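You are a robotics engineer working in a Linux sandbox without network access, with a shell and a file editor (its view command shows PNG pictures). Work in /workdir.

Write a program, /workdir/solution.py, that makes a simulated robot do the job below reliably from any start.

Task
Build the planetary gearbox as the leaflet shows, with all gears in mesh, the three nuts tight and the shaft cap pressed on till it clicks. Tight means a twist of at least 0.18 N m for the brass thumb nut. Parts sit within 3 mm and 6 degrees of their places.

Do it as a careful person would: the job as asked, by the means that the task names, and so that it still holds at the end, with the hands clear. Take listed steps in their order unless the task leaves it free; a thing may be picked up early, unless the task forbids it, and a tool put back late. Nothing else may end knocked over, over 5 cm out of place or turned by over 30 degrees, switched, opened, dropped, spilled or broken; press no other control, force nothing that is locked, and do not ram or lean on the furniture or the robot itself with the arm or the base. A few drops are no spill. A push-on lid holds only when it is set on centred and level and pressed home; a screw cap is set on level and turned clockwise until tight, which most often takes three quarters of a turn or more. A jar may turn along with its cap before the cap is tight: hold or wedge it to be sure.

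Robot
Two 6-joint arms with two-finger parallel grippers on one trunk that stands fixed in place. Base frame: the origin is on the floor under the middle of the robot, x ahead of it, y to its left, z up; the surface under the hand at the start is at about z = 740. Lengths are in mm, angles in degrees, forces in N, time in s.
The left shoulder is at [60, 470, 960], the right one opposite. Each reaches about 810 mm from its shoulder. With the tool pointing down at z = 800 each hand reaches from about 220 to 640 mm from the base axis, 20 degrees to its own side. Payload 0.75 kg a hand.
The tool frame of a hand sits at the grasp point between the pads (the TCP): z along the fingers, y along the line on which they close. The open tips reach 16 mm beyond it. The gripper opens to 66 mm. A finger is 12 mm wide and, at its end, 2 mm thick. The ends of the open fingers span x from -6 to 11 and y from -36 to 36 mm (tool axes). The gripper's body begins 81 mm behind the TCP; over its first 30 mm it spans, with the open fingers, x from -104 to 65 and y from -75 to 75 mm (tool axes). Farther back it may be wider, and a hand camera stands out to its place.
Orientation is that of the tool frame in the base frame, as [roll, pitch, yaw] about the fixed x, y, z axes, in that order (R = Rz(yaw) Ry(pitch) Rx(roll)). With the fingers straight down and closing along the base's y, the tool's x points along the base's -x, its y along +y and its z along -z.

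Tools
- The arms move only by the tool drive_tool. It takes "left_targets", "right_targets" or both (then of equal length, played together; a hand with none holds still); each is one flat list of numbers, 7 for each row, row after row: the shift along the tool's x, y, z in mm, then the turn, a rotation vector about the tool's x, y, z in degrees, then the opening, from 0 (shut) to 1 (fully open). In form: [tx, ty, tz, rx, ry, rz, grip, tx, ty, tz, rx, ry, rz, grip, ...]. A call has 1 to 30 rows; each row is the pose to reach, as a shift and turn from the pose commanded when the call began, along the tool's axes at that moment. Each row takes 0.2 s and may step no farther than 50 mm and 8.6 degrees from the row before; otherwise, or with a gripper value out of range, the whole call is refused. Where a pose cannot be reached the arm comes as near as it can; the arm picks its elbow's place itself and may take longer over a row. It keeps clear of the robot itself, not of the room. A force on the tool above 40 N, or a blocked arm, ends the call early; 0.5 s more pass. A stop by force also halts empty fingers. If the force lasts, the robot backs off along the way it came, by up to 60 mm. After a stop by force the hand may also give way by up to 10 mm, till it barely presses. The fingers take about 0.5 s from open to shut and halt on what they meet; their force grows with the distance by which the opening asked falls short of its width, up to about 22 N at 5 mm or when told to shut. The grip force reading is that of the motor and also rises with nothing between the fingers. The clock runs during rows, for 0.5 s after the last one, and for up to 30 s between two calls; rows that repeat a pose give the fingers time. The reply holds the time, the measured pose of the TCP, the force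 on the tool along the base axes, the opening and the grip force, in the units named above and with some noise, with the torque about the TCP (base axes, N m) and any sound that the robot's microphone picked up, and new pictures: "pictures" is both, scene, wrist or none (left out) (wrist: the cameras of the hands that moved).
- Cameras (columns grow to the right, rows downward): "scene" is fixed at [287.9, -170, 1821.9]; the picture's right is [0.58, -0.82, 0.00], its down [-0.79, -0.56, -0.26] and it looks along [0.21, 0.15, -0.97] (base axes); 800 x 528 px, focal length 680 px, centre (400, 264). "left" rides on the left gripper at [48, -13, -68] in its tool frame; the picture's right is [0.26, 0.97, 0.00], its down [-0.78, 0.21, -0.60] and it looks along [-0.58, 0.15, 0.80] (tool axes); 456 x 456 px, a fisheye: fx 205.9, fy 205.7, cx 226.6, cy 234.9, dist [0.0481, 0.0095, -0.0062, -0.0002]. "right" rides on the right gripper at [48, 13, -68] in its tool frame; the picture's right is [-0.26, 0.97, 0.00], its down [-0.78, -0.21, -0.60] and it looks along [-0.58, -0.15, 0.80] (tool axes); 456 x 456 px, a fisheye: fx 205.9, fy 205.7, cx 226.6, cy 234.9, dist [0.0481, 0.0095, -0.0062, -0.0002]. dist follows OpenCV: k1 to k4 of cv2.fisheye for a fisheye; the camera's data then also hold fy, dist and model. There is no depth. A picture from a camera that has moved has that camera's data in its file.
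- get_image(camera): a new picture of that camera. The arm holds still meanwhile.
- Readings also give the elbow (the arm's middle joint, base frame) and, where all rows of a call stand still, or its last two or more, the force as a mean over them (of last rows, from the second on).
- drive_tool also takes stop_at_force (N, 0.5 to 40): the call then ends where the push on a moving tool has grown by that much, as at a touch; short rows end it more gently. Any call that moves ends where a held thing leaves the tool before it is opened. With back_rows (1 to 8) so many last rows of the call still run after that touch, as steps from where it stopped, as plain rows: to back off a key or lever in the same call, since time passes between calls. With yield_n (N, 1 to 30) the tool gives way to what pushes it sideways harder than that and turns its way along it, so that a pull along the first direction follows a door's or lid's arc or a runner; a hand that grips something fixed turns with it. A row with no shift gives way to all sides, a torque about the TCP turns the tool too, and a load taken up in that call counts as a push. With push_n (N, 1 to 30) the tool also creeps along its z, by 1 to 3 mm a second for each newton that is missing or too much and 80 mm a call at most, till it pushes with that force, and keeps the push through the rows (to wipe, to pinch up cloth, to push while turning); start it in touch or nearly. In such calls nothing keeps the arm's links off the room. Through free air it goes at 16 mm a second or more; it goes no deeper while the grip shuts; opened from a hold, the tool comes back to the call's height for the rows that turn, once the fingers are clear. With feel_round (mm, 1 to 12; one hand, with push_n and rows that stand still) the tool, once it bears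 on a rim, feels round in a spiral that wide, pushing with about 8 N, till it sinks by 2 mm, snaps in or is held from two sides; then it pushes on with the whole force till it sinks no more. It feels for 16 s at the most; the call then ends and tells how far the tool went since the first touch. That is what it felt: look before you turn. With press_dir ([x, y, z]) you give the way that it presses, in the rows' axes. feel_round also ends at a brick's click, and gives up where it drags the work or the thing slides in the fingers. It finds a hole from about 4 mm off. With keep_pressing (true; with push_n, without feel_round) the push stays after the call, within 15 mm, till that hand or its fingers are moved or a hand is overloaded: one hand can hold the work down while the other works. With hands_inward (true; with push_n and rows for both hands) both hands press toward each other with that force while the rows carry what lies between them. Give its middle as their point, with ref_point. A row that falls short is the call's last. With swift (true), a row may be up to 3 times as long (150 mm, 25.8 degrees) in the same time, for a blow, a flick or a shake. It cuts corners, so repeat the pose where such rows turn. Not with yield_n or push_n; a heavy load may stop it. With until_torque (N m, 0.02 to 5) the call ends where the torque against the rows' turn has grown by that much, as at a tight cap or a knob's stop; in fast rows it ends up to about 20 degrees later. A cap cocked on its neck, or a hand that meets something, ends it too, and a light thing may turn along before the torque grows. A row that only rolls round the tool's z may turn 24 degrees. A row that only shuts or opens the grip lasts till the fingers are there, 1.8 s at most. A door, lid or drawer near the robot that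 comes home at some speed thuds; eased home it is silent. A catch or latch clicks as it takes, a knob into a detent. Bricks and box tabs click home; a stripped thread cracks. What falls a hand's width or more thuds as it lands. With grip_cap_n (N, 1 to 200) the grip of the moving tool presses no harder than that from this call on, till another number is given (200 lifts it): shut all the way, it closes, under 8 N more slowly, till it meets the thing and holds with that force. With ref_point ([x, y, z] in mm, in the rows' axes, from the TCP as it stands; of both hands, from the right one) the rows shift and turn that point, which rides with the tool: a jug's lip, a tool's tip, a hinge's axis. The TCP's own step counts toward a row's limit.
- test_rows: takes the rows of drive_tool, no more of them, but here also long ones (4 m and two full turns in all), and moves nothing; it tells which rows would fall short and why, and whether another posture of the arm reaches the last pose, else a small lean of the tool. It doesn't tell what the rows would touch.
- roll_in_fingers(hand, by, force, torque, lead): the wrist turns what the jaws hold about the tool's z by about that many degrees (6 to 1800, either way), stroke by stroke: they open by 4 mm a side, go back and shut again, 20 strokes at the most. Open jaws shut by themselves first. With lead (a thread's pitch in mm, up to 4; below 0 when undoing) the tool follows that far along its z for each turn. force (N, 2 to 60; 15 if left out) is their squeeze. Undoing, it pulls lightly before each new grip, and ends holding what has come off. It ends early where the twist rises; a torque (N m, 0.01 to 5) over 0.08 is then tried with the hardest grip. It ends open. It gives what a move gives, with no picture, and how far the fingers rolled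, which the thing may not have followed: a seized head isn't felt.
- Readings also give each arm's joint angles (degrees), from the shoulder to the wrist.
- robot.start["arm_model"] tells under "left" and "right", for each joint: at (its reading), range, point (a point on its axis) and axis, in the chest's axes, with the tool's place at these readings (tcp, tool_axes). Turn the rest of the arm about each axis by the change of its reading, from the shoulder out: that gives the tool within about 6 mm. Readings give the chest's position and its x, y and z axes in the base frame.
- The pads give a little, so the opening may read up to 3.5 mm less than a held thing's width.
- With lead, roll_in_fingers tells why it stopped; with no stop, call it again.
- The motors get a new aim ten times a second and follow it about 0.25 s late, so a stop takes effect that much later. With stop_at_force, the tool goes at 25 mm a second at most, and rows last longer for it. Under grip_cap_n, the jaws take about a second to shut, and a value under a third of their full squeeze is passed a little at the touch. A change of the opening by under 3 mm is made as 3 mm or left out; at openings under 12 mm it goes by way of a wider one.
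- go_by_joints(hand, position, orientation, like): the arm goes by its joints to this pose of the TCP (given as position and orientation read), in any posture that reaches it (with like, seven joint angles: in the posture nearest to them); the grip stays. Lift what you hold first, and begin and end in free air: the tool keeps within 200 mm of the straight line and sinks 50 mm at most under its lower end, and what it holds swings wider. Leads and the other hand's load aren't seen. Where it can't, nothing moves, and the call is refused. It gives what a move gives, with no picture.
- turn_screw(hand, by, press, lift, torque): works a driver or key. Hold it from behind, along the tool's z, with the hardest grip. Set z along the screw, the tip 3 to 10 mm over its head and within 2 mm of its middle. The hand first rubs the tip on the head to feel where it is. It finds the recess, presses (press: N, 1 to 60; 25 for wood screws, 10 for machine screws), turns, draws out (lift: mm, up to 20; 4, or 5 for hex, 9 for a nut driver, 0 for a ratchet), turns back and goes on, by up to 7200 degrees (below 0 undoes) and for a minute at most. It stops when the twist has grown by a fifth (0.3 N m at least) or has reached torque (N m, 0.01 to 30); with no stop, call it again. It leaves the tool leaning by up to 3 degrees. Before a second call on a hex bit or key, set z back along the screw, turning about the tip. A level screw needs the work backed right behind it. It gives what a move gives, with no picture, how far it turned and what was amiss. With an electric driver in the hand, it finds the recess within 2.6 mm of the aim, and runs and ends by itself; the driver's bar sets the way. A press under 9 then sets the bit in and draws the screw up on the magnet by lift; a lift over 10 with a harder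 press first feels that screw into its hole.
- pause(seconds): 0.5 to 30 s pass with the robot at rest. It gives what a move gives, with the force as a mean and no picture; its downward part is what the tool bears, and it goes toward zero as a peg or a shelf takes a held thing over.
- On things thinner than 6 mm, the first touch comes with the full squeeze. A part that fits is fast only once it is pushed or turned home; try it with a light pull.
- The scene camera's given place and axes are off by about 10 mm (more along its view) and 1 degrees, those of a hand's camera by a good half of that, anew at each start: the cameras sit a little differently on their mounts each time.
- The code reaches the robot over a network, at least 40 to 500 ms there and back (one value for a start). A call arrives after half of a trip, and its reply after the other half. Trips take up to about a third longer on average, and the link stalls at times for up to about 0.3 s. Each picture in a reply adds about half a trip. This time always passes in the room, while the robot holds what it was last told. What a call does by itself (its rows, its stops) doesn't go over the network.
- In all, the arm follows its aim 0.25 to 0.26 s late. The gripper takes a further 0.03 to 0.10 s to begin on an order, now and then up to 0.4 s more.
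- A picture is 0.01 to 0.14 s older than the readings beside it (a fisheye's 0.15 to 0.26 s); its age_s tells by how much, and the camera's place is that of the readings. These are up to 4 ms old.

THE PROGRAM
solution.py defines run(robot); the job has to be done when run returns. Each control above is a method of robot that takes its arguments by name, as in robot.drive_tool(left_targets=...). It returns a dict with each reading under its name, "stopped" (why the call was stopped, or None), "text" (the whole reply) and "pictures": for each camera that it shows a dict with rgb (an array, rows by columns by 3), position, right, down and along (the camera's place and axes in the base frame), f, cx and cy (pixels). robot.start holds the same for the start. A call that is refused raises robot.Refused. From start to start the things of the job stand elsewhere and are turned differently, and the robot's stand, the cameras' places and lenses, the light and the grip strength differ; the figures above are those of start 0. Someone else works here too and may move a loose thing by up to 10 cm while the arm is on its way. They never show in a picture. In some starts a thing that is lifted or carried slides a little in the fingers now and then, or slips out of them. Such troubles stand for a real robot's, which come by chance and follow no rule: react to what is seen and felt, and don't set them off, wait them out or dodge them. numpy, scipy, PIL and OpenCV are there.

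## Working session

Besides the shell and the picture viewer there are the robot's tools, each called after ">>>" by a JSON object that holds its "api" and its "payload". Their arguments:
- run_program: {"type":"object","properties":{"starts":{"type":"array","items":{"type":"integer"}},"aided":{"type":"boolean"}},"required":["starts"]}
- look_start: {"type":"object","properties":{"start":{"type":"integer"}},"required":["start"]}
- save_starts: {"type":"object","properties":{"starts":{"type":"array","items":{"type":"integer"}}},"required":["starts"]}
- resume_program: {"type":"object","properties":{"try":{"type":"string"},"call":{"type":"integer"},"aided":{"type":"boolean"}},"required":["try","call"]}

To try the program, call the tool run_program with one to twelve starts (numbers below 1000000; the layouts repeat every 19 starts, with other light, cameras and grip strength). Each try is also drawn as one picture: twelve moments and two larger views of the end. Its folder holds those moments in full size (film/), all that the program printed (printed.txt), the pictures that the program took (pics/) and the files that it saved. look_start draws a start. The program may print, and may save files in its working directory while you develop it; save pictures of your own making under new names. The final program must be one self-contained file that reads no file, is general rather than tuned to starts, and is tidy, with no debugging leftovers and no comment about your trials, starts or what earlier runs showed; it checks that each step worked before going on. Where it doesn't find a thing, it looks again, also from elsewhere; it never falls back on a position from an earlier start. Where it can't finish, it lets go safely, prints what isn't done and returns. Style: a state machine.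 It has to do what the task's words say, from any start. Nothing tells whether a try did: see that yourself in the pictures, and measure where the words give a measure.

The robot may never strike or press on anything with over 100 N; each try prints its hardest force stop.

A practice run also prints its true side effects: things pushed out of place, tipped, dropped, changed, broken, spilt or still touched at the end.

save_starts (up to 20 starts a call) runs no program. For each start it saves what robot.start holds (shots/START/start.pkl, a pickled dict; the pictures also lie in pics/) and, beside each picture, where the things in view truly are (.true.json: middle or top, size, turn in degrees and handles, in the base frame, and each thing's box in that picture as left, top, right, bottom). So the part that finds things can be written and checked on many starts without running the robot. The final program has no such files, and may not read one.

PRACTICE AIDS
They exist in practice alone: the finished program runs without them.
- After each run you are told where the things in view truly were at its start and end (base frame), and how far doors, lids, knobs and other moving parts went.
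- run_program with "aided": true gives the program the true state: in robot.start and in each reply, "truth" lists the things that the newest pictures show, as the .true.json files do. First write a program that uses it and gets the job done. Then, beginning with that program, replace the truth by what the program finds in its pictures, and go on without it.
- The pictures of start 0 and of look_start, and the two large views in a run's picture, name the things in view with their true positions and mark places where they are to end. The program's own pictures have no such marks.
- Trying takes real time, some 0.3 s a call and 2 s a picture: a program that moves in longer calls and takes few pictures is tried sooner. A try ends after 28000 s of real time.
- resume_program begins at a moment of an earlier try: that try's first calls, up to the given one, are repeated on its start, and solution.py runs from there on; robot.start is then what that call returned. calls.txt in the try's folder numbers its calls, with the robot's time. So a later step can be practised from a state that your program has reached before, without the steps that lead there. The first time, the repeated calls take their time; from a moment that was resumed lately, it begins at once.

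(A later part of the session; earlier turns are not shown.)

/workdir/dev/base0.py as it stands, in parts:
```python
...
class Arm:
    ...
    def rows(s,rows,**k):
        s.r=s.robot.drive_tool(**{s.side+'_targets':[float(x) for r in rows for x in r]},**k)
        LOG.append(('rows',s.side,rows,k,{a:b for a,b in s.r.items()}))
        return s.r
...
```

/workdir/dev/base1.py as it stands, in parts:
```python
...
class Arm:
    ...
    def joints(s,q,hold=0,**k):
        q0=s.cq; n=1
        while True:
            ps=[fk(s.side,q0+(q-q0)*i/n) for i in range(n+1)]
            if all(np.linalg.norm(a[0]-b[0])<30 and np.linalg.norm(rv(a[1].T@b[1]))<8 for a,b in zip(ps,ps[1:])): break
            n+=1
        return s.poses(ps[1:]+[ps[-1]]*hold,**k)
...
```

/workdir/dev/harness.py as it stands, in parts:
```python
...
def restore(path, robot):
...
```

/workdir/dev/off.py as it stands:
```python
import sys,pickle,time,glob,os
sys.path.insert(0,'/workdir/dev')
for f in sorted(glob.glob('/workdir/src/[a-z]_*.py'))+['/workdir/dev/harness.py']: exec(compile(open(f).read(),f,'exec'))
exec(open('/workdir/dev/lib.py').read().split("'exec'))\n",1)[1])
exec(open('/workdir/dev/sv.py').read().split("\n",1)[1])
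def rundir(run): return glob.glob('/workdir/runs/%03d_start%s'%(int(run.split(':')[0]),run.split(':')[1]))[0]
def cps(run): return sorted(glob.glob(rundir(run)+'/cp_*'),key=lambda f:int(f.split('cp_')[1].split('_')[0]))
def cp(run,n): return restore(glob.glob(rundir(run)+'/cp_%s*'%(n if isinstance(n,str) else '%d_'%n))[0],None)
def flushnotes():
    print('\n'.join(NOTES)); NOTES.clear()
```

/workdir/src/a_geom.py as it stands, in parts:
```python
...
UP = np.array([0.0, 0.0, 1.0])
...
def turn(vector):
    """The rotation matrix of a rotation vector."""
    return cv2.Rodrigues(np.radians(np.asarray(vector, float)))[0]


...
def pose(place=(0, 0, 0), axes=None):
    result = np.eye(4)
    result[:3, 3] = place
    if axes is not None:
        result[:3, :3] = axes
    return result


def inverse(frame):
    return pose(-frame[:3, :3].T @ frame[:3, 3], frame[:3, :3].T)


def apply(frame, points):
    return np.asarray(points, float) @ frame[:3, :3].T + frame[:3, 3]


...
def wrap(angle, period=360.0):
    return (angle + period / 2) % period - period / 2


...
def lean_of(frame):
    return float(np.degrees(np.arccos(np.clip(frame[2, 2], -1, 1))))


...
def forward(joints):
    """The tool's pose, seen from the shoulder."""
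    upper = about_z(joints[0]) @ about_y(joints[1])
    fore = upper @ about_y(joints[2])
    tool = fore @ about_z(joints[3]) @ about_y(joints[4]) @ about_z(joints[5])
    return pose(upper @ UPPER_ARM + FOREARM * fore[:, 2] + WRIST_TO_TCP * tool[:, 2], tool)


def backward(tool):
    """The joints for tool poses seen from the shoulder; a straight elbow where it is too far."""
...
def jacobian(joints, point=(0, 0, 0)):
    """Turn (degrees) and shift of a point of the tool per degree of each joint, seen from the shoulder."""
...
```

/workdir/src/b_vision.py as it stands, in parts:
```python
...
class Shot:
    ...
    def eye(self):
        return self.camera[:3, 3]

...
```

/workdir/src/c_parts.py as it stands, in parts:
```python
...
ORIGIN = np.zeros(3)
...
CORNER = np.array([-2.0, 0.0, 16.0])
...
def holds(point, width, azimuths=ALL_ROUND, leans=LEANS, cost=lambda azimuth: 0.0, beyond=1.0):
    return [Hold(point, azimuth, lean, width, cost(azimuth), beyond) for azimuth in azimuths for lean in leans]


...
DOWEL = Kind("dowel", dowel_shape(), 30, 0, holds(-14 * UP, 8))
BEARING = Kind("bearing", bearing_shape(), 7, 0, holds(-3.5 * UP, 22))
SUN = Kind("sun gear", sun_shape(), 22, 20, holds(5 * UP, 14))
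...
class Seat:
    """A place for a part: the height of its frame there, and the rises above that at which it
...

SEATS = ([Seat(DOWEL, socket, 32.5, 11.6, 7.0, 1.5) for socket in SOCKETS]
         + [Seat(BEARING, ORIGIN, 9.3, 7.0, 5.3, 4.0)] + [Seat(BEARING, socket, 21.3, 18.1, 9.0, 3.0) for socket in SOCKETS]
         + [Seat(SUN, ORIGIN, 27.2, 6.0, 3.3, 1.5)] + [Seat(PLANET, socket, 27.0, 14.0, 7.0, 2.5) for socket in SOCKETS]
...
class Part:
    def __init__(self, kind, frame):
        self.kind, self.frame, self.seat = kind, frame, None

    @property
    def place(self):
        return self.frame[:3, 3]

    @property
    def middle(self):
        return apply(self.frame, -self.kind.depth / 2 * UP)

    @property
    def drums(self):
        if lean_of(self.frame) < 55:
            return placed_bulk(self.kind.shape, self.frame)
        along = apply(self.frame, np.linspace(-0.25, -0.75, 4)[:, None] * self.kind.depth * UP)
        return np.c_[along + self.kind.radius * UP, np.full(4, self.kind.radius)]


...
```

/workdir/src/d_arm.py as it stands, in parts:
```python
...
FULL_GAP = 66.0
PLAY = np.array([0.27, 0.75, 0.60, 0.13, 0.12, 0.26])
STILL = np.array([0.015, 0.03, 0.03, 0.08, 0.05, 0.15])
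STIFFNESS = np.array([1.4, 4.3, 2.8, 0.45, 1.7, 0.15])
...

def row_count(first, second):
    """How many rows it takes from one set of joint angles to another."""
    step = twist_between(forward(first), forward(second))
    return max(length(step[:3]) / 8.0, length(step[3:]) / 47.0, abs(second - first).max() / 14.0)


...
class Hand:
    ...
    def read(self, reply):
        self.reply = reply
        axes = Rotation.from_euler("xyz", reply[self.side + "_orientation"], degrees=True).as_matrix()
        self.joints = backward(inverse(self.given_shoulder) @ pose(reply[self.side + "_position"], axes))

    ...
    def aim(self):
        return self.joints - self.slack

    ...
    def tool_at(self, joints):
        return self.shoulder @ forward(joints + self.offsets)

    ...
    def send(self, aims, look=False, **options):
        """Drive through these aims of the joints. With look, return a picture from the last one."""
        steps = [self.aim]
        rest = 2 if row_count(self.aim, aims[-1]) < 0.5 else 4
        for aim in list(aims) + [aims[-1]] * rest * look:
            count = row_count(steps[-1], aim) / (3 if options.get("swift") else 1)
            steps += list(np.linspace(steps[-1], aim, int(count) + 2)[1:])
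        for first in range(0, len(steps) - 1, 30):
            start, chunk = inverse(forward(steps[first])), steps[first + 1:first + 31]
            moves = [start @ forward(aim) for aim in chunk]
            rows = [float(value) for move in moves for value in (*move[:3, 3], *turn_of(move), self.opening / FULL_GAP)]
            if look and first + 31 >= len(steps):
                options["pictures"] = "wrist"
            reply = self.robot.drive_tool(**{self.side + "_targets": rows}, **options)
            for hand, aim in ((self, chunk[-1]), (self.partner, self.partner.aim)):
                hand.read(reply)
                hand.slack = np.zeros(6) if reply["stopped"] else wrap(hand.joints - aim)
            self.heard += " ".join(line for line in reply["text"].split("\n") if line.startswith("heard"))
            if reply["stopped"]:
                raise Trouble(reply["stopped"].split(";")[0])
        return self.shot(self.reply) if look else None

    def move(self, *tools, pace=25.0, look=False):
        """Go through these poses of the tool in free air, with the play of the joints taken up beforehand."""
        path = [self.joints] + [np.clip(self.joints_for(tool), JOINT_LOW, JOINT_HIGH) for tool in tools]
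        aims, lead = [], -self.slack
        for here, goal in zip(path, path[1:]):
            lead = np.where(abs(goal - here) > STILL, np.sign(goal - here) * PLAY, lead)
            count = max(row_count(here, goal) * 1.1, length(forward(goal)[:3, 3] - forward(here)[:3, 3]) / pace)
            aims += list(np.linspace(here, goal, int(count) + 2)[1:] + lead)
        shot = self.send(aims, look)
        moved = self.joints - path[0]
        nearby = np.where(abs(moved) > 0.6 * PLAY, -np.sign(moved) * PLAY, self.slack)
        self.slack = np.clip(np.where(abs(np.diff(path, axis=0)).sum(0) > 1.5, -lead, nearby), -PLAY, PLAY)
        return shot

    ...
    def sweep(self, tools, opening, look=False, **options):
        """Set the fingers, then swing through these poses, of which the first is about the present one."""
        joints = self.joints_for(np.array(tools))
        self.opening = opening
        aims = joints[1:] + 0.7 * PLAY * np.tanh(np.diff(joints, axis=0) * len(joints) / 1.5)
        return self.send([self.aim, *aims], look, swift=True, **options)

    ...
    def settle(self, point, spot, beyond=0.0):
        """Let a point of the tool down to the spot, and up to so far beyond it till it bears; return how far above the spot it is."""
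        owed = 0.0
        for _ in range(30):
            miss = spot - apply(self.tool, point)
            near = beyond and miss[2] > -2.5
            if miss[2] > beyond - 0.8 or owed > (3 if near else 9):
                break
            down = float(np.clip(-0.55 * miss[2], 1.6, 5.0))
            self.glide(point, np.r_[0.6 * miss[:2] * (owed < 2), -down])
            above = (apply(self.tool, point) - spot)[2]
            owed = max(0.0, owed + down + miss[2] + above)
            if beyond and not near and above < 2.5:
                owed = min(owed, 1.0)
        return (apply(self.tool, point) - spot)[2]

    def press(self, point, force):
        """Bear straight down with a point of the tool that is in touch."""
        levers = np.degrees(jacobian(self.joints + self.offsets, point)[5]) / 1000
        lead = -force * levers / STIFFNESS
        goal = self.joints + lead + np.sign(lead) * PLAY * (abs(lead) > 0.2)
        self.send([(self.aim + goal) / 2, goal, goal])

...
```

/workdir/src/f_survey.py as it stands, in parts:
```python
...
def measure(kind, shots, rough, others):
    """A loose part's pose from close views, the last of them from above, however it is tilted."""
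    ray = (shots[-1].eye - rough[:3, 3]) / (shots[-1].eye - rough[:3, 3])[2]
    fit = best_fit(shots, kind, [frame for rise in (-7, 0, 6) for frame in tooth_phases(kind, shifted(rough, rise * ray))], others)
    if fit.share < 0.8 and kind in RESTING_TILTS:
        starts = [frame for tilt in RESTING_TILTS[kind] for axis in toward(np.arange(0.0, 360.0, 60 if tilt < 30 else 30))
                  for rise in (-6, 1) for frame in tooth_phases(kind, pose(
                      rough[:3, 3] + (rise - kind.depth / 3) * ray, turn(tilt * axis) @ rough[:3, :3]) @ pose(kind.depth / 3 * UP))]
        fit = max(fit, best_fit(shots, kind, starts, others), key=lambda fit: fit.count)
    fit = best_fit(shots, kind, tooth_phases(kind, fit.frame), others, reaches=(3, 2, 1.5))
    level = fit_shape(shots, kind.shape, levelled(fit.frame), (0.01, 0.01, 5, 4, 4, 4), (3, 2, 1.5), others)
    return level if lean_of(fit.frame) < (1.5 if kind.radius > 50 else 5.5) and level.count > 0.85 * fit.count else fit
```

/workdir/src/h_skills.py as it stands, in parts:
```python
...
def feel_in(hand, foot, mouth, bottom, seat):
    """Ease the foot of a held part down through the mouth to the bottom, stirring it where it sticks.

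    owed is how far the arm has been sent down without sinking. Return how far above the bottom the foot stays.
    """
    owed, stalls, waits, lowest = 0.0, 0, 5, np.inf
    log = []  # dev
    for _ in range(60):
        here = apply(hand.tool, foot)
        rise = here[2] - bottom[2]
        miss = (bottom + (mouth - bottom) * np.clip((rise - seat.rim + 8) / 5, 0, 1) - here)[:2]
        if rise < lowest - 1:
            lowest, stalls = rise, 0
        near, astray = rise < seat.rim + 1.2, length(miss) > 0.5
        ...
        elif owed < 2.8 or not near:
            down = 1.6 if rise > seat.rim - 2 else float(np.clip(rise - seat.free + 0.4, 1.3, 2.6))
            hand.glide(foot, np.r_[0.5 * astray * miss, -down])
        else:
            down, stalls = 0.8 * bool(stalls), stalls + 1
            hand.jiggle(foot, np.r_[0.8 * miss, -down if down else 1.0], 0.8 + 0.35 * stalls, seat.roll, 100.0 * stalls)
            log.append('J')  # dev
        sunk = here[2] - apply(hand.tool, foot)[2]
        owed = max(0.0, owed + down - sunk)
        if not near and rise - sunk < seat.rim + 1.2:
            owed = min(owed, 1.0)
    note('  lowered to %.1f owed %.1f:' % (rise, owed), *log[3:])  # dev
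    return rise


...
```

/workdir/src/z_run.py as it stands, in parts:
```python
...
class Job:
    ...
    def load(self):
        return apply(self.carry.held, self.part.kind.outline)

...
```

```bash
cd /workdir/dev && cat > tr.py <<'EOF'
from off import *
def track(run,side,lo,hi,hand):
    """commanded pose by integrating rows; prints reading - command in joints"""
    L=[e for e in load(run) if e['kind']=='call']; cmd=None; out=[]
    for e in L:
        hand.read(e['r']); rows=e['k'].get(side+'_targets')
        if cmd is None or e['r']['stopped']: cmd=forward(hand.joints); continue
        if rows: cmd=cmd@pose(rows[-7:-4],turn(rows[-4:-1]))
        if rows and lo<=e['n']<=hi:
            q=backward(cmd); out.append((e['n'],hand.joints.copy(),wrap(hand.joints-q)))
            print(e['n'],'t %.1f'%e['r']['t'],len(rows)//7,'corner',apply(hand.tool,CORNER).round(1),'cmd',apply(hand.tool_at(q),CORNER).round(1),'q',hand.joints.round(),'dq',wrap(hand.joints-q),e['r'][side+'_force'])
    return out
if __name__=='__main__':
    a=sys.argv; job=restore(cps(a[1])[0],None); track(a[1],a[2],int(a[3]),int(a[4]),job.hands[a[2]=='right'])
EOF
python3 tr.py 47:19 right 30 204;  python3 tr.py 47:19 left 160 177
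```

```text
33 t 94.3 17 corner [-37.  -55.8 103.1] cmd [-36.  -52.4 103.5] q [ 41.  35.  81.  24.  33. 140.] dq [-0.16 -0.22  0.19 -0.64  0.69  0.74] [-4.3, -4.9, 0.6]
34 t 96.5 8 corner [-168.1  -54.2  110.8] cmd [-170.5  -52.4  116.9] q [ 50.  20. 106.  36.  24. 126.] dq [-0.4   0.86 -0.28  0.12  0.22 -0.43] [3.2, 2.7, -1.6]
35 t 98.9 9 corner [-167.5 -221.4  113.7] cmd [-167.8 -223.8  114.4] q [ 33.   1. 134.  54.  19. 105.] dq [-0.16  0.54 -0.42  1.34  0.65 -1.61] [3.8, 3.8, -0.1]
36 t 101.3 9 corner [-145.6 -392.6  112.9] cmd [-147.7 -396.8  111.9] q [  5. -10. 147.  57.  18. 100.] dq [ 0.35  0.47 -0.62  0.67  0.54 -0.29] [4.9, 1.3, -2.2]
37 t 103.7 8 corner [ -24.8 -416.6  107. ] cmd [ -22.  -420.9  106. ] q [  1.   9. 123.  46.  20. 115.] dq [ 0.19 -0.32  0.33  1.3   0.67 -1.05] [-4.8, 1.2, -0.3]
38 t 106.1 9 corner [ -36.7 -234.7  107. ] cmd [ -34.2 -233.6  106.5] q [ 24.  17. 112.  37.  22. 124.] dq [-0.13 -0.37  0.41  0.39  0.35 -0.56] [-5.6, -3.3, 0.1]
39 t 108.7 10 corner [  85.1 -398.6  108.7] cmd [  88.2 -401.9  110.8] q [  3.  26.  97.  32.  27. 132.] dq [ 0.11 -0.06  0.57  1.46  0.11 -1.21] [-5.8, -0.2, 0.0]
40 t 111.1 9 corner [  83.7 -222.7  110.5] cmd [  85.9 -222.7  110.3] q [ 21.  34.  81.  24.  33. 140.] dq [-0.11 -0.15  0.11  0.55  0.61 -0.22] [-5.8, -1.3, 0.4]
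41 t 113.3 8 corner [ 73.1 -63.9 108.2] cmd [ 75.1 -64.  109. ] q [ 34.  50.  52.  18.  45. 148.] dq [ 0.03 -0.06  0.13  0.18  0.38 -0.22] [-8.7, -5.6, 1.3]
42 t 123.0 13 corner [-126.5 -459.8  252.7] cmd [-128.6 -462.6  252.9] q [ -4. -20. 121.  15.  55. 148.] dq [-0.13  0.43 -0.18  1.23 -0.11 -1.02] [3.7, -0.2, 1.0]
198 t 386.2 22 corner [-0.5 -1.6 16.5] cmd [-0.1  0.4 16.1] q [ 41.  55.  62.  33.  31. 134.] dq [-0.09 -0.19  0.09 -0.59  0.51  0.67] [-6.0, -3.9, 2.1]
199 t 387.4 3 corner [-2.3 -1.7 14.8] cmd [-1.5  2.3 29. ] q [ 41.  55.  64.  34.  30. 132.] dq [-0.18  1.39 -0.44 -0.65  0.33  0.7 ] [7.7, 6.2, -3.1]
200 t 388.2 1 corner [ 0.   1.9 18.1] cmd [-0.6  4.4 25.3] q [ 41.  55.  64.  36.  29. 131.] dq [-0.18  0.76 -0.33 -0.41  0.18  0.71] [4.0, 3.1, -2.2]
201 t 389.0 1 corner [ 0.   2.4 18.4] cmd [-0.6  4.5 20.3] q [ 41.  55.  64.  37.  29. 130.] dq [-0.19  0.24 -0.37 -0.72  0.67  0.75] [1.1, 0.0, 0.0]
202 t 389.9 1 corner [-0.7  2.1 17.4] cmd [-0.6  4.5 20.3] q [ 41.  55.  64.  37.  29. 130.] dq [-0.15  0.18 -0.03 -0.54  0.37  0.62] [-2.6, -1.2, 1.1]
203 t 391.3 4 corner [-1.6  2.3 52. ] cmd [-0.9  4.5 65.9] q [ 41.  51.  64.  34.  32. 134.] dq [-0.16  1.48 -0.54 -0.04  0.36 -0.07] [5.4, 4.6, -3.0]
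204 t 393.3 7 corner [  7.  -70.7 127.5] cmd [  9.3 -72.4 138.3] q [ 37.  36.  75.  22.  37. 143.] dq [ 0.25  1.12 -0.2   0.04  0.05 -0.37] [5.2, 4.4, -1.8]
160 t 314.7 6 corner [-18.8 -38.6  53.5] cmd [-26.2 -45.8  58. ] q [-54.  54.  55.  25.  42. 146.] dq [ 0.68  0.79 -0.85  0.61  0.87  0.34] [-5.3, 9.5, 1.2]
161 t 323.0 30 corner [-18.1  79.4  57.9] cmd [-22.   76.6  69.7] q [-39.  39.  82. -11.  34.  37.] dq [ 0.2   1.83 -1.42  1.64  0.67 -1.02] [6.0, -4.5, -2.1]
162 t 329.6 30 corner [-43.1 228.9  68.9] cmd [-45.3 228.7  73. ] q [-23.  22. 114. -51.  23. -84.] dq [-0.13  0.78 -0.59  1.28 -0.37 -1.08] [5.6, -3.0, -2.9]
163 t 332.1 10 corner [-48.1 245.8  42.8] cmd [-54.4 245.6  36.3] q [-21.  24. 117. -65.  20. -85.] dq [ 0.02 -0.5  -0.63  1.08 -0.5  -1.61] [1.3, -1.0, 1.4]
164 t 333.9 6 corner [-54.9 190.3  30.7] cmd [-56.1 185.9  29.9] q [-29.  28. 113. -62.  15. -94.] dq [ 0.32 -0.32  0.22  1.84 -0.33 -2.09] [-4.6, 2.4, 1.8]
165 t 335.7 6 corner [ -8.4 207.9  32.3] cmd [-10.3 203.3  31.1] q [ -24.   32.  105.  -50.   20. -104.] dq [ 0.35 -0.28  0.1   1.61 -0.25 -1.76] [-3.4, 0.7, 1.2]
166 t 339.0 11 corner [-19.8 208.8  15.6] cmd [-24.6 208.2  11.5] q [-24.  35.  98. -34.  32. -97.] dq [ 0.06 -0.23 -0.59  1.14 -0.05 -1.64] [-0.5, -0.3, 1.9]
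167 t 340.2 3 corner [-13.4 208.9  14.2] cmd [-13.  206.2  13.5] q [-23.  36.  98. -35.  31. -95.] dq [ 0.14 -0.31  0.31  0.64 -0.05 -1.03] [-4.9, 2.3, 1.9]
168 t 341.0 1 corner [-13.9 209.4  10. ] cmd [-14.5 207.3   8.5] q [-23.  37.  97. -35.  31. -95.] dq [ 0.11 -0.34  0.22  0.59 -0.18 -0.92] [-3.7, 1.5, 2.4]
169 t 341.8 1 corner [-14.4 210.3   5.3] cmd [-15.7 208.    3.4] q [-23.  37.  97. -35.  31. -95.] dq [ 0.14 -0.34  0.15  0.65 -0.22 -0.76] [-3.1, 0.2, 2.9]
170 t 342.6 1 corner [-15.3 210.    2.5] cmd [-16.7 208.2   0.2] q [-23.  37.  97. -36.  31. -95.] dq [ 0.15 -0.36  0.15  0.36 -0.18 -0.97] [-3.0, 0.3, 1.9]
171 t 343.4 1 corner [-16.5 211.   -0.3] cmd [-17.2 208.4  -1.5] q [-23.  38.  97. -35.  31. -95.] dq [ 0.14 -0.29  0.18  0.77 -0.12 -0.99] [-4.4, 1.3, 2.4]
172 t 344.3 1 corner [-15.5 210.9  -0.9] cmd [-17.2 208.4  -1.5] q [-23.  38.  97. -35.  31. -95.] dq [ 0.12 -0.14  0.04  0.83 -0.32 -1.25] [-1.4, 0.1, 1.2]
173 t 345.6 4 corner [-17.9 211.8  21.7] cmd [-19.1 210.1  30.4] q [-23.  35.  97. -32.  34. -99.] dq [ 0.13  1.32 -0.65  0.38 -0.1  -0.49] [4.1, -3.1, -3.3]
174 t 346.8 3 corner [-17.2 212.   37.8] cmd [-13.3 207.9  50.6] q [ -23.   33.   97.  -30.   36. -102.] dq [ 0.15  1.28  0.06  0.8   0.21 -0.79] [-0.7, 0.2, -2.9]
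175 t 349.3 9 corner [-8.7 21.2 49.9] cmd [-13.   15.9  52.6] q [ -39.   50.   62.  -24.   47. -124.] dq [ 0.45  0.3  -0.28  0.88  0.15 -0.59] [-8.3, 5.5, 1.2]
176 t 350.9 4 corner [ 1.9  3.4 30.3] cmd [-0.7 -0.8 34.4] q [ -38.   54.   63.  -41.   39. -109.] dq [ 0.26  0.53 -0.85  2.2   0.66 -2.22] [-7.2, 4.8, 1.8]
177 t 352.2 4 corner [-3.1  1.2 17.5] cmd [-13.2  -4.1  16.3] q [ -38.   55.   64.  -44.   38. -106.] dq [ 0.75  0.47 -1.44  1.83  0.37 -1.81] [1.5, -0.4, 1.1]
```

```bash
cd /workdir/dev && cat > tq.py <<'EOF'
from off import *
from scipy.optimize import least_squares
def data(run,side):
    hand=restore(cps(run)[0],None).hands[side=='right']
    L=[e for e in load(run) if e['kind']=='call']; D=np.eye(4); out=[]; prev=None
    for e in L:
        hand.read(e['r']); rows=e['k'].get(side+'_targets')
        if e['r']['stopped']: break
        if prev is None: first=hand.joints.copy(); prev=first; continue
        if rows:
            before=D@(pose(rows[-14:-11],turn(rows[-11:-8])) if len(rows)>7 else np.eye(4))
            D=D@pose(rows[-7:-4],turn(rows[-4:-1]))
            J=jacobian(hand.joints); J=np.vstack([J[:3],np.degrees(J[3:])/1000])
            tau=J.T@np.r_[e['r'][side+'_ft_torque'],e['r'][side+'_force']]
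            out.append((e['n'],hand.joints.copy(),D.copy(),tau,hand.joints-prev,len(rows)//7,hand.gap))
        prev=hand.joints.copy()
    return first,out
def grav(q):
    """levers (m) of upper arm, forearm, tool"""
    r=np.radians
    u=np.sin(r(q[:,1]+11.2)); f=np.sin(r(q[:,1]+q[:,2]))
    T=np.array([forward(np.r_[0,x[1:]]) for x in q]); 
    return u,f,T
if __name__=='__main__':
  for run,side in (('47:19','left'),('47:19','right'),('47:5','left'),('47:6','left'),('47:6','right')):
    first,O=data(run,side); q=np.array([o[1] for o in O]); D=np.array([o[2] for o in O]); tau=np.array([o[3] for o in O]); u,f,T=grav(q)
    tz=np.array([jacobian(x,(0,0,-100))[5] for x in q]); 
    def fit(x,full=False):
        dq=wrap(q-backward(forward(first+x)@D)); res=[]; co=[]
        for i in range(6):
            A=np.c_[tau[:,i]]
            if i==1: A=np.c_[A,u,f,T[:,0,2]]
            if i==2: A=np.c_[A,f,T[:,0,2]]
            if i in(3,4): A=np.c_[A,tz[:,i]]
            c=np.linalg.lstsq(A,dq[:,i],rcond=None)[0]; res.append(dq[:,i]-A@c); co.append(c)
        return (res,co) if full else np.concatenate(res)
    x=least_squares(fit,np.zeros(6),loss='soft_l1',f_scale=.2).x; res,co=fit(x,True)
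    print(run,side,len(q),'x',x,'rms',np.std(res,1)); print('   ',*co)
EOF
python3 tq.py
```

```text
47:19 left 1127 x [ 0.03 -0.9   0.03 -0.16 -0.38 -0.87] rms [0.15 0.47 0.31 0.37 0.24 0.41]
    [0.12] [0.26 0.42 0.27 1.03] [ 0.24  0.78 -0.57] [ 0.85 -0.34] [0.11 0.04] [2.56]
47:19 right 41 x [ 0.02 -0.85 -0.41 -0.06  0.12  0.03] rms [0.24 0.53 0.22 0.41 0.23 0.49]
    [0.19] [ 0.63 -0.14  0.96  0.09] [ 0.29  0.48 -0.05] [-0.17  0.01] [ 0.03 -0.12] [6.33]Traceback (most recent call last):
  File "/workdir/dev/tq.py", line 26, in <module>
    first,O=data(run,side); q=np.array([o[1] for o in O]); D=np.array([o[2] for o in O]); tau=np.array([o[3] for o in O]); u,f,T=grav(q)
            ~~~~^^^^^^^^^^
  File "/workdir/dev/tq.py", line 7, in data
    hand.read(e['r']); rows=e['k'].get(side+'_targets')
    ~~~~~~~~~^^^^^^^^
  File "/workdir/src/d_arm.py", line 83, in read
    axes = Rotation.from_euler("xyz", reply[self.side + "_orientation"], degrees=True).as_matrix()
                                      ~~~~~^^^^^^^^^^^^^^^^^^^^^^^^^^^^
KeyError: 'left_orientation'
```

```bash
cd /workdir/dev && cat plot.py | head -30; sed -i "s/if e\['kind'\]=='call'\]; D/if e['kind']=='call' and e['name']=='drive_tool']; D/" tq.py && python3 - <<'EOF'
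from tq import *
first,O=data('47:19','left'); q=np.array([o[1] for o in O]); D=np.array([o[2] for o in O]); tau=np.array([o[3] for o in O])
dq=wrap(q-backward(forward(first+np.array([0.03,-0.9,0.03,-0.16,-0.38,-0.87]))@D))
for k in range(135,200): print(O[k][0],O[k][5],'q',q[k,1:3].round(),'mv',O[k][4][1:3],'dq',dq[k,:3],'tau',tau[k,:3])
EOF
```

```text
import cv2,numpy as np
COL=[(200,0,0),(0,0,220),(0,150,0),(0,140,200),(150,0,150),(120,120,0),(0,0,0)]
def plot(series,w=600,h=260,title='',lines=True,ylim=None):
    im=np.full((h,w,3),255,np.uint8)
    series=[(np.arange(len(s)),np.array(s,float)) if not isinstance(s,tuple) else (np.array(s[0],float),np.array(s[1],float)) for s in series]
    X=np.concatenate([s[0] for s in series]);Y=np.concatenate([s[1] for s in series])
    x0,x1,y0,y1=np.nanmin(X),np.nanmax(X),np.nanmin(Y),np.nanmax(Y)
    if ylim: y0,y1=ylim
    f=lambda x,y:(int(45+(x-x0)/(x1-x0+1e-9)*(w-55)),int(h-20-(y-y0)/(y1-y0+1e-9)*(h-35)))
    for t in np.linspace(0,1,5):
        y=y0+t*(y1-y0);cv2.line(im,f(x0,y),f(x1,y),(220,220,220));cv2.putText(im,'%.2f'%y,(0,f(x0,y)[1]+4),0,.35,(0,0,0))
        x=x0+t*(x1-x0);cv2.line(im,f(x,y0),f(x,y1),(220,220,220));cv2.putText(im,'%.1f'%x,(f(x,y0)[0]-15,h-5),0,.35,(0,0,0))
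    for k,(x,y) in enumerate(series):
        P=[f(a,b) for a,b in zip(x,y) if np.isfinite(b)]
        for p in P: cv2.circle(im,p,1 if lines else 2,COL[k%7],-1)
        if lines: cv2.polylines(im,[np.array(P)],False,COL[k%7])
    cv2.putText(im,title,(50,12),0,.45,(0,0,0))
    return im
def grid(ims,cols,out):
    ims=list(ims)
    while len(ims)%cols: ims.append(ims[0]*0+255)
    cv2.imwrite(out,np.vstack([np.hstack(ims[i:i+cols]) for i in range(0,len(ims),cols)]))
158 7 q [41. 76.] mv [-15.9   26.87] dq [0.21 1.96 0.48] tau [-0.34  0.81 -1.44]
159 6 q [46. 69.] mv [ 4.64 -6.82] dq [0.14 0.35 1.46] tau [0.29 0.22 2.12]
160 6 q [54. 55.] mv [  8.51 -14.02] dq [0.05 0.3  1.85] tau [1.45 0.64 2.35]
161 30 q [39. 82.] mv [-15.55  27.41] dq [-0.24  2.08 -0.03] tau [ 0.24  0.09 -1.88]
162 30 q [ 22. 114.] mv [-16.71  31.33] dq [-0.29  1.39  0.14] tau [-0.    0.63 -1.47]
163 10 q [ 24. 117.] mv [2.25 3.37] dq [-0.11  0.16  0.08] tau [-0.16 -0.86 -1.01]
164 6 q [ 28. 113.] mv [ 3.75 -4.03] dq [0.07 0.24 1.14] tau [-0.38 -0.    1.58]
165 6 q [ 32. 105.] mv [ 3.99 -8.61] dq [0.09 0.32 0.97] tau [-0.69 -0.04  0.97]
166 11 q [35. 98.] mv [ 3.42 -6.23] dq [-0.23  0.37  0.3 ] tau [-0.2  -0.96 -0.47]
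167 3 q [36. 98.] mv [ 0.75 -0.74] dq [-0.15  0.3   1.21] tau [-0.26  0.11  1.66]
168 1 q [37. 97.] mv [ 0.52 -0.1 ] dq [-0.19  0.27  1.12] tau [-0.28 -0.41  0.96]
169 1 q [37. 97.] mv [ 0.58 -0.1 ] dq [-0.16  0.27  1.05] tau [-0.71 -0.84  0.42]
170 1 q [37. 97.] mv [ 0.37 -0.02] dq [-0.15  0.25  1.05] tau [-0.64 -0.39  0.63]
171 1 q [38. 97.] mv [0.26 0.02] dq [-0.16  0.32  1.09] tau [-0.55 -0.33  1.14]
172 1 q [38. 97.] mv [ 0.15 -0.14] dq [-0.18  0.47  0.94] tau [-0.38 -0.3   0.24]
173 4 q [35. 97.] mv [-3.14  0.28] dq [-0.15  1.91  0.23] tau [-0.3   0.7  -1.08]
174 3 q [33. 97.] mv [-1.92 -0.39] dq [-0.13  1.86  0.93] tau [-0.1   1.5   1.04]
175 9 q [50. 62.] mv [ 17.54 -35.05] dq [-0.05  0.3   1.69] tau [-1.19  0.6   2.36]
176 4 q [54. 63.] mv [3.64 1.28] dq [-0.25  0.61  1.04] tau [-1.13  0.34  1.95]
177 4 q [55. 64.] mv [0.94 0.98] dq [0.21 0.57 0.43] tau [ 0.56 -0.95 -0.82]
178 1 q [55. 64.] mv [ 0.16 -0.1 ] dq [0.2  0.56 0.38] tau [ 0.37 -1.35 -0.7 ]
179 1 q [55. 64.] mv [-0.02  0.12] dq [0.17 0.4  0.53] tau [-0.02 -1.56 -1.1 ]
180 1 q [55. 64.] mv [0.19 0.04] dq [0.16 0.47 0.6 ] tau [ 0.53 -1.53 -1.25]
181 1 q [55. 64.] mv [-0.01  0.04] dq [0.19 0.49 0.63] tau [-0.53 -1.32 -0.69]
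182 1 q [55. 64.] mv [ 0.12 -0.12] dq [0.19 0.59 0.52] tau [ 0.84 -1.06 -0.22]
183 1 q [55. 64.] mv [0.09 0.08] dq [0.18 0.44 0.66] tau [ 0.55 -0.63  0.12]
184 1 q [56. 64.] mv [0.05 0.02] dq [0.15 0.28 0.75] tau [-0.68 -1.51  0.4 ]
185 1 q [56. 64.] mv [ 0.11 -0.06] dq [0.18 0.19 0.74] tau [-0.04 -1.78 -0.16]
186 7 q [56. 64.] mv [ 0.18 -0.28] dq [0.01 0.49 0.42] tau [-0.04 -1.77 -1.09]
187 1 q [56. 64.] mv [-0.03  0.11] dq [0.02 0.37 0.57] tau [ 0.54 -1.03 -0.47]
188 7 q [56. 64.] mv [ 0.05 -0.28] dq [-0.02  0.45  0.28] tau [-0.86 -3.59 -1.75]
189 7 q [56. 64.] mv [-0.12  0.02] dq [-0.19  0.56  0.23] tau [-0.57 -3.57 -2.07]
190 7 q [56. 64.] mv [ 0.03 -0.23] dq [-0.15  0.58 -0.  ] tau [-0.19 -2.4  -1.5 ]
191 2 q [56. 63.] mv [ 0.05 -0.24] dq [-0.01  1.37  0.8 ] tau [-0.6   1.05  1.89]
192 1 q [56. 63.] mv [-0.04 -0.06] dq [0.01 1.33 0.73] tau [-0.32  0.2   0.3 ]
193 3 q [53. 64.] mv [-2.57  0.15] dq [0.02 2.36 0.1 ] tau [ 0.92  0.7  -1.15]
194 9 q [41. 79.] mv [-11.95  15.66] dq [0.36 2.08 0.18] tau [ 1.22  0.22 -1.8 ]
195 9 q [45. 74.] mv [ 3.33 -5.55] dq [-0.01  0.64  0.72] tau [-0.22 -0.24  0.96]
196 9 q [52. 59.] mv [  7.89 -15.06] dq [0.2  0.6  1.12] tau [-0.59  0.7   2.18]
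197 16 q [-21. 122.] mv [-73.2   63.62] dq [-0.41  1.11 -0.23] tau [-0.1  -0.37 -1.59]
208 18 q [33. 84.] mv [ 54.41 -38.24] dq [0.08 0.59 0.98] tau [-0.67  0.26  1.95]
209 8 q [ 19. 107.] mv [-14.29  22.94] dq [0.38 1.36 0.59] tau [ 0.07  0.28 -1.36]
210 9 q [ -0. 136.] mv [-19.35  28.68] dq [-0.08  1.06  0.14] tau [ 0.06  0.01 -1.32]
211 9 q [-12. 150.] mv [-11.83  13.82] dq [-0.08  0.62  0.04] tau [ 0.11 -0.   -1.5 ]
212 8 q [  7. 127.] mv [ 19.4  -22.83] dq [-0.05  0.18  0.97] tau [-0.86 -0.05  1.24]
213 9 q [ 15. 115.] mv [  7.66 -12.29] dq [0.16 0.43 0.87] tau [-0.13 -0.07  1.84]
214 9 q [ 23. 101.] mv [  8.06 -13.54] dq [-0.13  0.36  0.94] tau [-0.55 -0.17  1.47]
215 9 q [32. 86.] mv [  8.64 -14.77] dq [0.1  0.46 1.25] tau [-0.34  0.33  2.07]
216 8 q [48. 57.] mv [ 15.98 -29.84] dq [0.01 0.5  1.55] tau [-0.38  0.92  2.48]
217 13 q [-20. 121.] mv [-67.91  64.69] dq [-0.4   1.02 -0.17] tau [-0.12 -0.31 -1.72]
228 30 q [  3. 123.] mv [23.9  0.7] dq [0.38 0.33 0.06] tau [ 0.39 -0.63 -0.38]
229 28 q [ 22. 123.] mv [18.53  0.52] dq [0.4  0.29 0.07] tau [ 0.13 -0.9  -0.59]
230 6 q [ 25. 119.] mv [ 3.19 -4.04] dq [-0.15  0.39  0.95] tau [ 0.38 -0.72  0.72]
231 6 q [ 29. 111.] mv [ 3.68 -8.08] dq [0.17 0.38 0.95] tau [ 0.29 -0.19  1.52]
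232 30 q [ 26. 108.] mv [-2.59 -3.04] dq [-0.2   0.49  0.81] tau [ 0.07 -0.17  1.25]
233 30 q [ 27. 105.] mv [ 0.84 -2.93] dq [-0.3   0.52  0.88] tau [-0.62  0.19  1.8 ]
234 7 q [ 32. 106.] mv [4.72 0.87] dq [-0.23  0.44  0.16] tau [-0.37 -0.35 -0.03]
235 3 q [ 32. 105.] mv [ 0.95 -1.06] dq [-0.19  0.44  0.88] tau [-0.3   0.05  1.56]
236 1 q [ 33. 105.] mv [ 0.52 -0.05] dq [-0.18  0.37  0.85] tau [-0.51 -0.28  1.44]
237 1 q [ 34. 105.] mv [ 0.67 -0.17] dq [-0.13  0.41  0.71] tau [-0.57 -0.63  0.74]
238 1 q [ 34. 105.] mv [ 0.47 -0.05] dq [-0.15  0.49  0.68] tau [-0.77 -0.41  1.41]
239 1 q [ 34. 105.] mv [ 0.23 -0.04] dq [-0.13  0.51  0.65] tau [-0.36 -0.28  1.42]
240 1 q [ 34. 105.] mv [ 0.01 -0.03] dq [-0.15  0.52  0.63] tau [-0.37 -0.1   1.35]
241 4 q [ 31. 105.] mv [-3.62  0.24] dq [-0.17  1.8  -0.14] tau [ 0.45  0.67 -1.23]
242 3 q [ 29. 104.] mv [-1.92 -0.45] dq [-0.16  1.88  0.57] tau [-0.23  1.56  0.85]
```

```bash
cd /workdir/dev && cat > tq2.py <<'EOF'
from off import *
from scipy.optimize import least_squares
def data(run,side):
    f=cps(run)[0] if not run.startswith('46') else glob.glob(rundir(run)+'/cp_cal*')[0]
    j=restore(f,None); hand=(j['hands'] if isinstance(j,dict) else j.hands)[side=='right']
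    L=[e for e in load(run) if e['kind']=='call' and e['name']=='drive_tool']; D=np.eye(4); out=[]; first=None
    for e in L:
        hand.read(e['r']); rows=e['k'].get(side+'_targets')
        if e['r']['stopped']: break
        if first is None:
            first=hand.joints.copy(); continue
        if rows:
            P=np.array([D]+[D@pose(r[:3],turn(r[3:6])) for r in np.reshape(rows,(-1,7))]); D=P[-1]
            Q=backward(forward(first)@P); s=np.zeros(6)
            for i in range(6):
                back=wrap(Q[-1,i]-Q[::-1,i]); k=np.flatnonzero(abs(back)>(2.5 if i in(1,2) else 1.5))
                if len(k) and (back[:k[0]]*np.sign(back[k[0]])>-.05).all() and (np.diff(back[:k[0]+1])*np.sign(back[k[0]])>-.05).all(): s[i]=np.sign(back[k[0]])
            if len(rows)>20 and (len(rows)!=49): out.append((hand.joints.copy(),D.copy(),s))
    return first,out
def feats(q):
    r=np.radians; T=np.array([forward(np.r_[0,x[1:]]) for x in q])
    return np.sin(r(q[:,1]+11.2)),np.sin(r(q[:,1]+q[:,2])),T[:,0,2],np.array([jacobian(x,(0,0,-100))[5] for x in q])
if __name__=='__main__':
  for run in ['47:19','47:5','47:6','46:17','46:1','46:27','46:30']:
   for side in ('left','right'):
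    first,O=data(run,side); q,D,s=(np.array(c) for c in zip(*O)); u,f,t,tz=feats(q)
    G=[0*u,u+.85*f+.25*t,(f+.3*t),-tz[:,3],-tz[:,4],0*u]
    def fit(x,full=False):
        dq=wrap(q-backward(forward(first+x)@D)); res=[]; co=[]
        for i in range(6):
            ok=s[:,i]!=0
            A=np.c_[-s[:,i]] if i in(0,5) else np.c_[-s[:,i],G[i]] if i in (3,4) else np.c_[-s[:,i],-s[:,i]*G[i],G[i]]
            c=np.linalg.lstsq(A[ok],dq[ok,i],rcond=None)[0]; res.append((dq[:,i]-A@c)[ok]); co.append(c)
        return (res,co) if full else np.concatenate(res)
    x=least_squares(fit,np.zeros(6),loss='soft_l1',f_scale=.2).x; res,co=fit(x,True)
    print(run,side[0],len(q),'x',x.round(1),'rms',np.array([np.std(r) for r in res]),*co)
EOF
python3 tq2.py
```

```text
47:19 l 256 x [-0.  -0.7 -0.  -0.  -0.4 -0.9] rms [0.15 0.22 0.27 0.38 0.22 0.4 ] [0.12] [-0.08  0.55  0.76] [-0.26  0.81  0.55] [0.17 0.35] [0.1  0.12] [0.29]
47:19 r 34 x [ 0.1 -0.8 -0.4 -0.1  0.1  0. ] rms [0.18 0.18 0.23 0.41 0.23 0.53] [0.16] [0.21 0.29 0.7 ] [0.14 0.33 0.4 ] [ 0.13 -0.08] [0.11 0.24] [0.27]
47:5 l 258 x [ 0.6 -1.1  0.  -0.4 -0.3 -0.1] rms [0.18 0.17 0.27 0.4  0.23 0.44] [0.23] [0.24 0.34 0.86] [0.17 0.23 0.59] [0.09 0.31] [0.08 0.13] [0.2]
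47:5 r 30 x [ 0.1 -0.9 -0.7 -0.1  0.2 -0.1] rms [0.19 0.34 0.38 0.35 0.39 0.45] [0.09] [0.2  0.26 0.63] [ 0.72 -0.11  0.67] [0.15 0.12] [ 0.15 -0.02] [0.27]
47:6 l 104 x [ 0.2 -0.9 -0.  -0.3 -0.3 -0.2] rms [0.17 0.24 0.54 0.43 0.34 0.48] [0.08] [0.08 0.41 0.73] [ 0.4  -0.08  0.48] [0.06 0.14] [0.05 0.22] [0.17]
47:6 r 177 x [-0.  -0.9 -0.7  0.1  0.  -0. ] rms [0.18 0.18 0.36 0.38 0.26 0.42] [0.16] [0.   0.51 0.86] [0.44 0.12 0.63] [0.17 0.39] [0.16 0.14] [0.35]
46:17 l 17 x [ 0.2 -1.  -0.4 -0.2  0.3 -0.5] rms [0.24 0.32 0.34 0.37 0.33 0.47] [0.2] [0.45 0.07 0.85] [ 0.82 -0.44  0.44] [0.22 0.83] [0.1  0.07] [0.19]
46:17 r 17 x [ 0.1 -0.7 -0.5 -0.1 -0.1 -0.1] rms [0.15 0.35 0.68 0.28 0.4  0.32] [0.16] [-0.06  0.64  0.71] [-1.15  1.96  0.68] [ 0.16 -0.15] [ 0.18 -0.  ] [0.31]
46:1 l 16 x [ 0.7 -1.6  0.2 -0.9 -0.2 -0. ] rms [0.23 0.17 0.31 0.26 0.26 0.28] [0.11] [-0.09  0.66  1.17] [-1.48  2.07  0.5 ] [0.33 0.73] [0.11 0.27] [0.53]
46:1 r 17 x [ 0.1 -0.8 -0.8 -0.3 -0.  -0. ] rms [0.17 0.23 0.33 0.43 0.23 0.38] [0.08] [-0.3   0.7   0.84] [-1.44  1.91  0.94] [0.04 0.02] [ 0.09 -0.17] [0.16]
46:27 l 16 x [ 0.2 -1.   0.  -0.3 -0.5 -0.4] rms [0.13 0.13 0.24 0.23 0.21 0.22] [0.13] [0.31 0.26 0.86] [-0.85  1.42  0.5 ] [0.22 0.32] [0.11 0.22] [0.34]
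46:27 r 17 x [ 0.2 -0.9 -0.2 -0.1  0.   0.2] rms [0.09 0.13 0.23 0.24 0.2  0.23] [0.1] [0.3  0.26 0.8 ] [0.13 0.31 0.22] [0.14 0.18] [0.22 0.5 ] [0.22]
46:30 l 17 x [ 0.4 -0.5 -0.4 -0.1 -0.2 -0.2] rms [0.25 0.37 0.47 0.39 0.38 0.52] [0.05] [0.02 0.31 0.68] [-0.18  0.72  0.77] [0.05 0.  ] [ 0.11 -0.18] [0.22]
46:30 r 18 x [-0.  -0.5 -0.5  0.1 -0.3 -0.1] rms [0.25 0.34 0.53 0.24 0.41 0.36] [0.16] [-0.1   0.47  0.34] [ 2.32 -1.86  1.19] [0.09 0.08] [0.16 0.27] [0.14]
```

```bash
cd /workdir && python3 - <<'EOF'
def sub(p,*pairs):
    s=open(p).read()
    for a,b in zip(pairs[::2],pairs[1::2]):
        assert s.count(a)==1,(p,s.count(a),a)
        s=s.replace(a,b)
    open(p,'w').write(s)
open('dev/sub.py','w').write('''def sub(p,*pairs):
    p='/workdir/'+p; s=open(p).read()
    for a,b in zip(pairs[::2],pairs[1::2]):
        assert s.count(a)==1,(p,s.count(a),a)
        s=s.replace(a,b)
    open(p,'w').write(s)
''')
sub('src/d_arm.py',
'PLAY = np.array([0.27, 0.75, 0.60, 0.13, 0.12, 0.26])\n','',
'''def row_count(first''','''def shoulder_load(joints):
    """The arm's weight on its shoulder joint, in units of the upper arm's."""
    return np.sin(np.radians(joints[1] + 11)) + 0.85 * np.sin(np.radians(joints[1] + joints[2])) + 0.1


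def play_at(joints):
    """How far friction keeps each joint behind its aim."""
    return np.array([0.22, 0.13 + 0.38 * abs(shoulder_load(joints)), 0.55, 0.13, 0.12, 0.26])


def command_for(aim):
    """The pose to command, so that the arm sags to this aim of its joints."""
    return forward(aim - (0, 0.8 * shoulder_load(aim), 0.6, 0, 0.15, 0))


def row_count(first''',
'''            start, chunk = inverse(forward(steps[first])), steps[first + 1:first + 31]
            moves = [start @ forward(aim) for aim in chunk]''','''            start, chunk = inverse(command_for(steps[first])), steps[first + 1:first + 31]
            moves = [start @ command_for(aim) for aim in chunk]''',
'np.sign(goal - here) * PLAY, lead)','np.sign(goal - here) * play_at(goal), lead)',
'''        moved = self.joints - path[0]
        nearby = np.where(abs(moved) > 0.6 * PLAY, -np.sign(moved) * PLAY, self.slack)
        self.slack = np.clip(np.where(abs(np.diff(path, axis=0)).sum(0) > 1.5, -lead, nearby), -PLAY, PLAY)
''','''        moved, play = self.joints - path[0], play_at(self.joints)
        nearby = np.where(abs(moved) > 0.6 * play, -np.sign(moved) * play, self.slack)
        self.slack = np.clip(np.where(abs(np.diff(path, axis=0)).sum(0) > 1.5, (self.slack - lead) / 2, nearby), -play, play)
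''',
'0.7 * PLAY * np.tanh','0.7 * play_at(joints[0]) * np.tanh',
'np.sign(lead) * PLAY * (','np.sign(lead) * play_at(self.joints) * (',
'''    @property
    def side_of_wrist''','''    @property
    def idle(self):
        """How far the aim can be lowered before the shoulder follows."""
        return max(0.0, -(self.slack + play_at(self.joints))[1] * jacobian(self.joints)[5, 1] - 2)

    @property
    def side_of_wrist''',
'''        owed = 0.0
        for _ in range(30):''','''        owed = -self.idle
        for _ in range(30):''',
'''            owed = max(0.0, owed + down + miss[2] + above)
''','''            owed = max(min(owed, 0.0), owed + down + miss[2] + above)
''')
sub('src/h_skills.py','owed, stalls, waits, lowest = 0.0, 0','owed, stalls, waits, lowest = -hand.idle, 0',
'owed = max(0.0, owed + down - sunk)','owed = max(min(owed, 0.0), owed + down - sunk)')
sub('src/c_parts.py','Seat(DOWEL, socket, 32.5, 11.6, 7.0, 1.5)','Seat(DOWEL, socket, 31.8, 12.0, 7.0, 2.0)',
'Seat(BEARING, ORIGIN, 9.3, 7.0, 5.3, 4.0)','Seat(BEARING, ORIGIN, 12.0, 4.3, 3.2, 1.8)','Seat(BEARING, socket, 21.3, 18.1, 9.0, 3.0)','Seat(BEARING, socket, 20.8, 18.3, 9.0, 3.0)',
'holds(-3.5 * UP, 22)','holds(-2.7 * UP, 22)')
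sub('src/f_survey.py','''lean_of(fit.frame) < (1.5 if kind.radius > 50 else 5.5) and level.count > 0.85 * fit.count else fit''',
'''lean_of(fit.frame) < 140 / kind.radius and level.count > 0.8 * fit.count else fit''')
EOF
grep -n PLAY src/*.py
```

```text
(no output)
```

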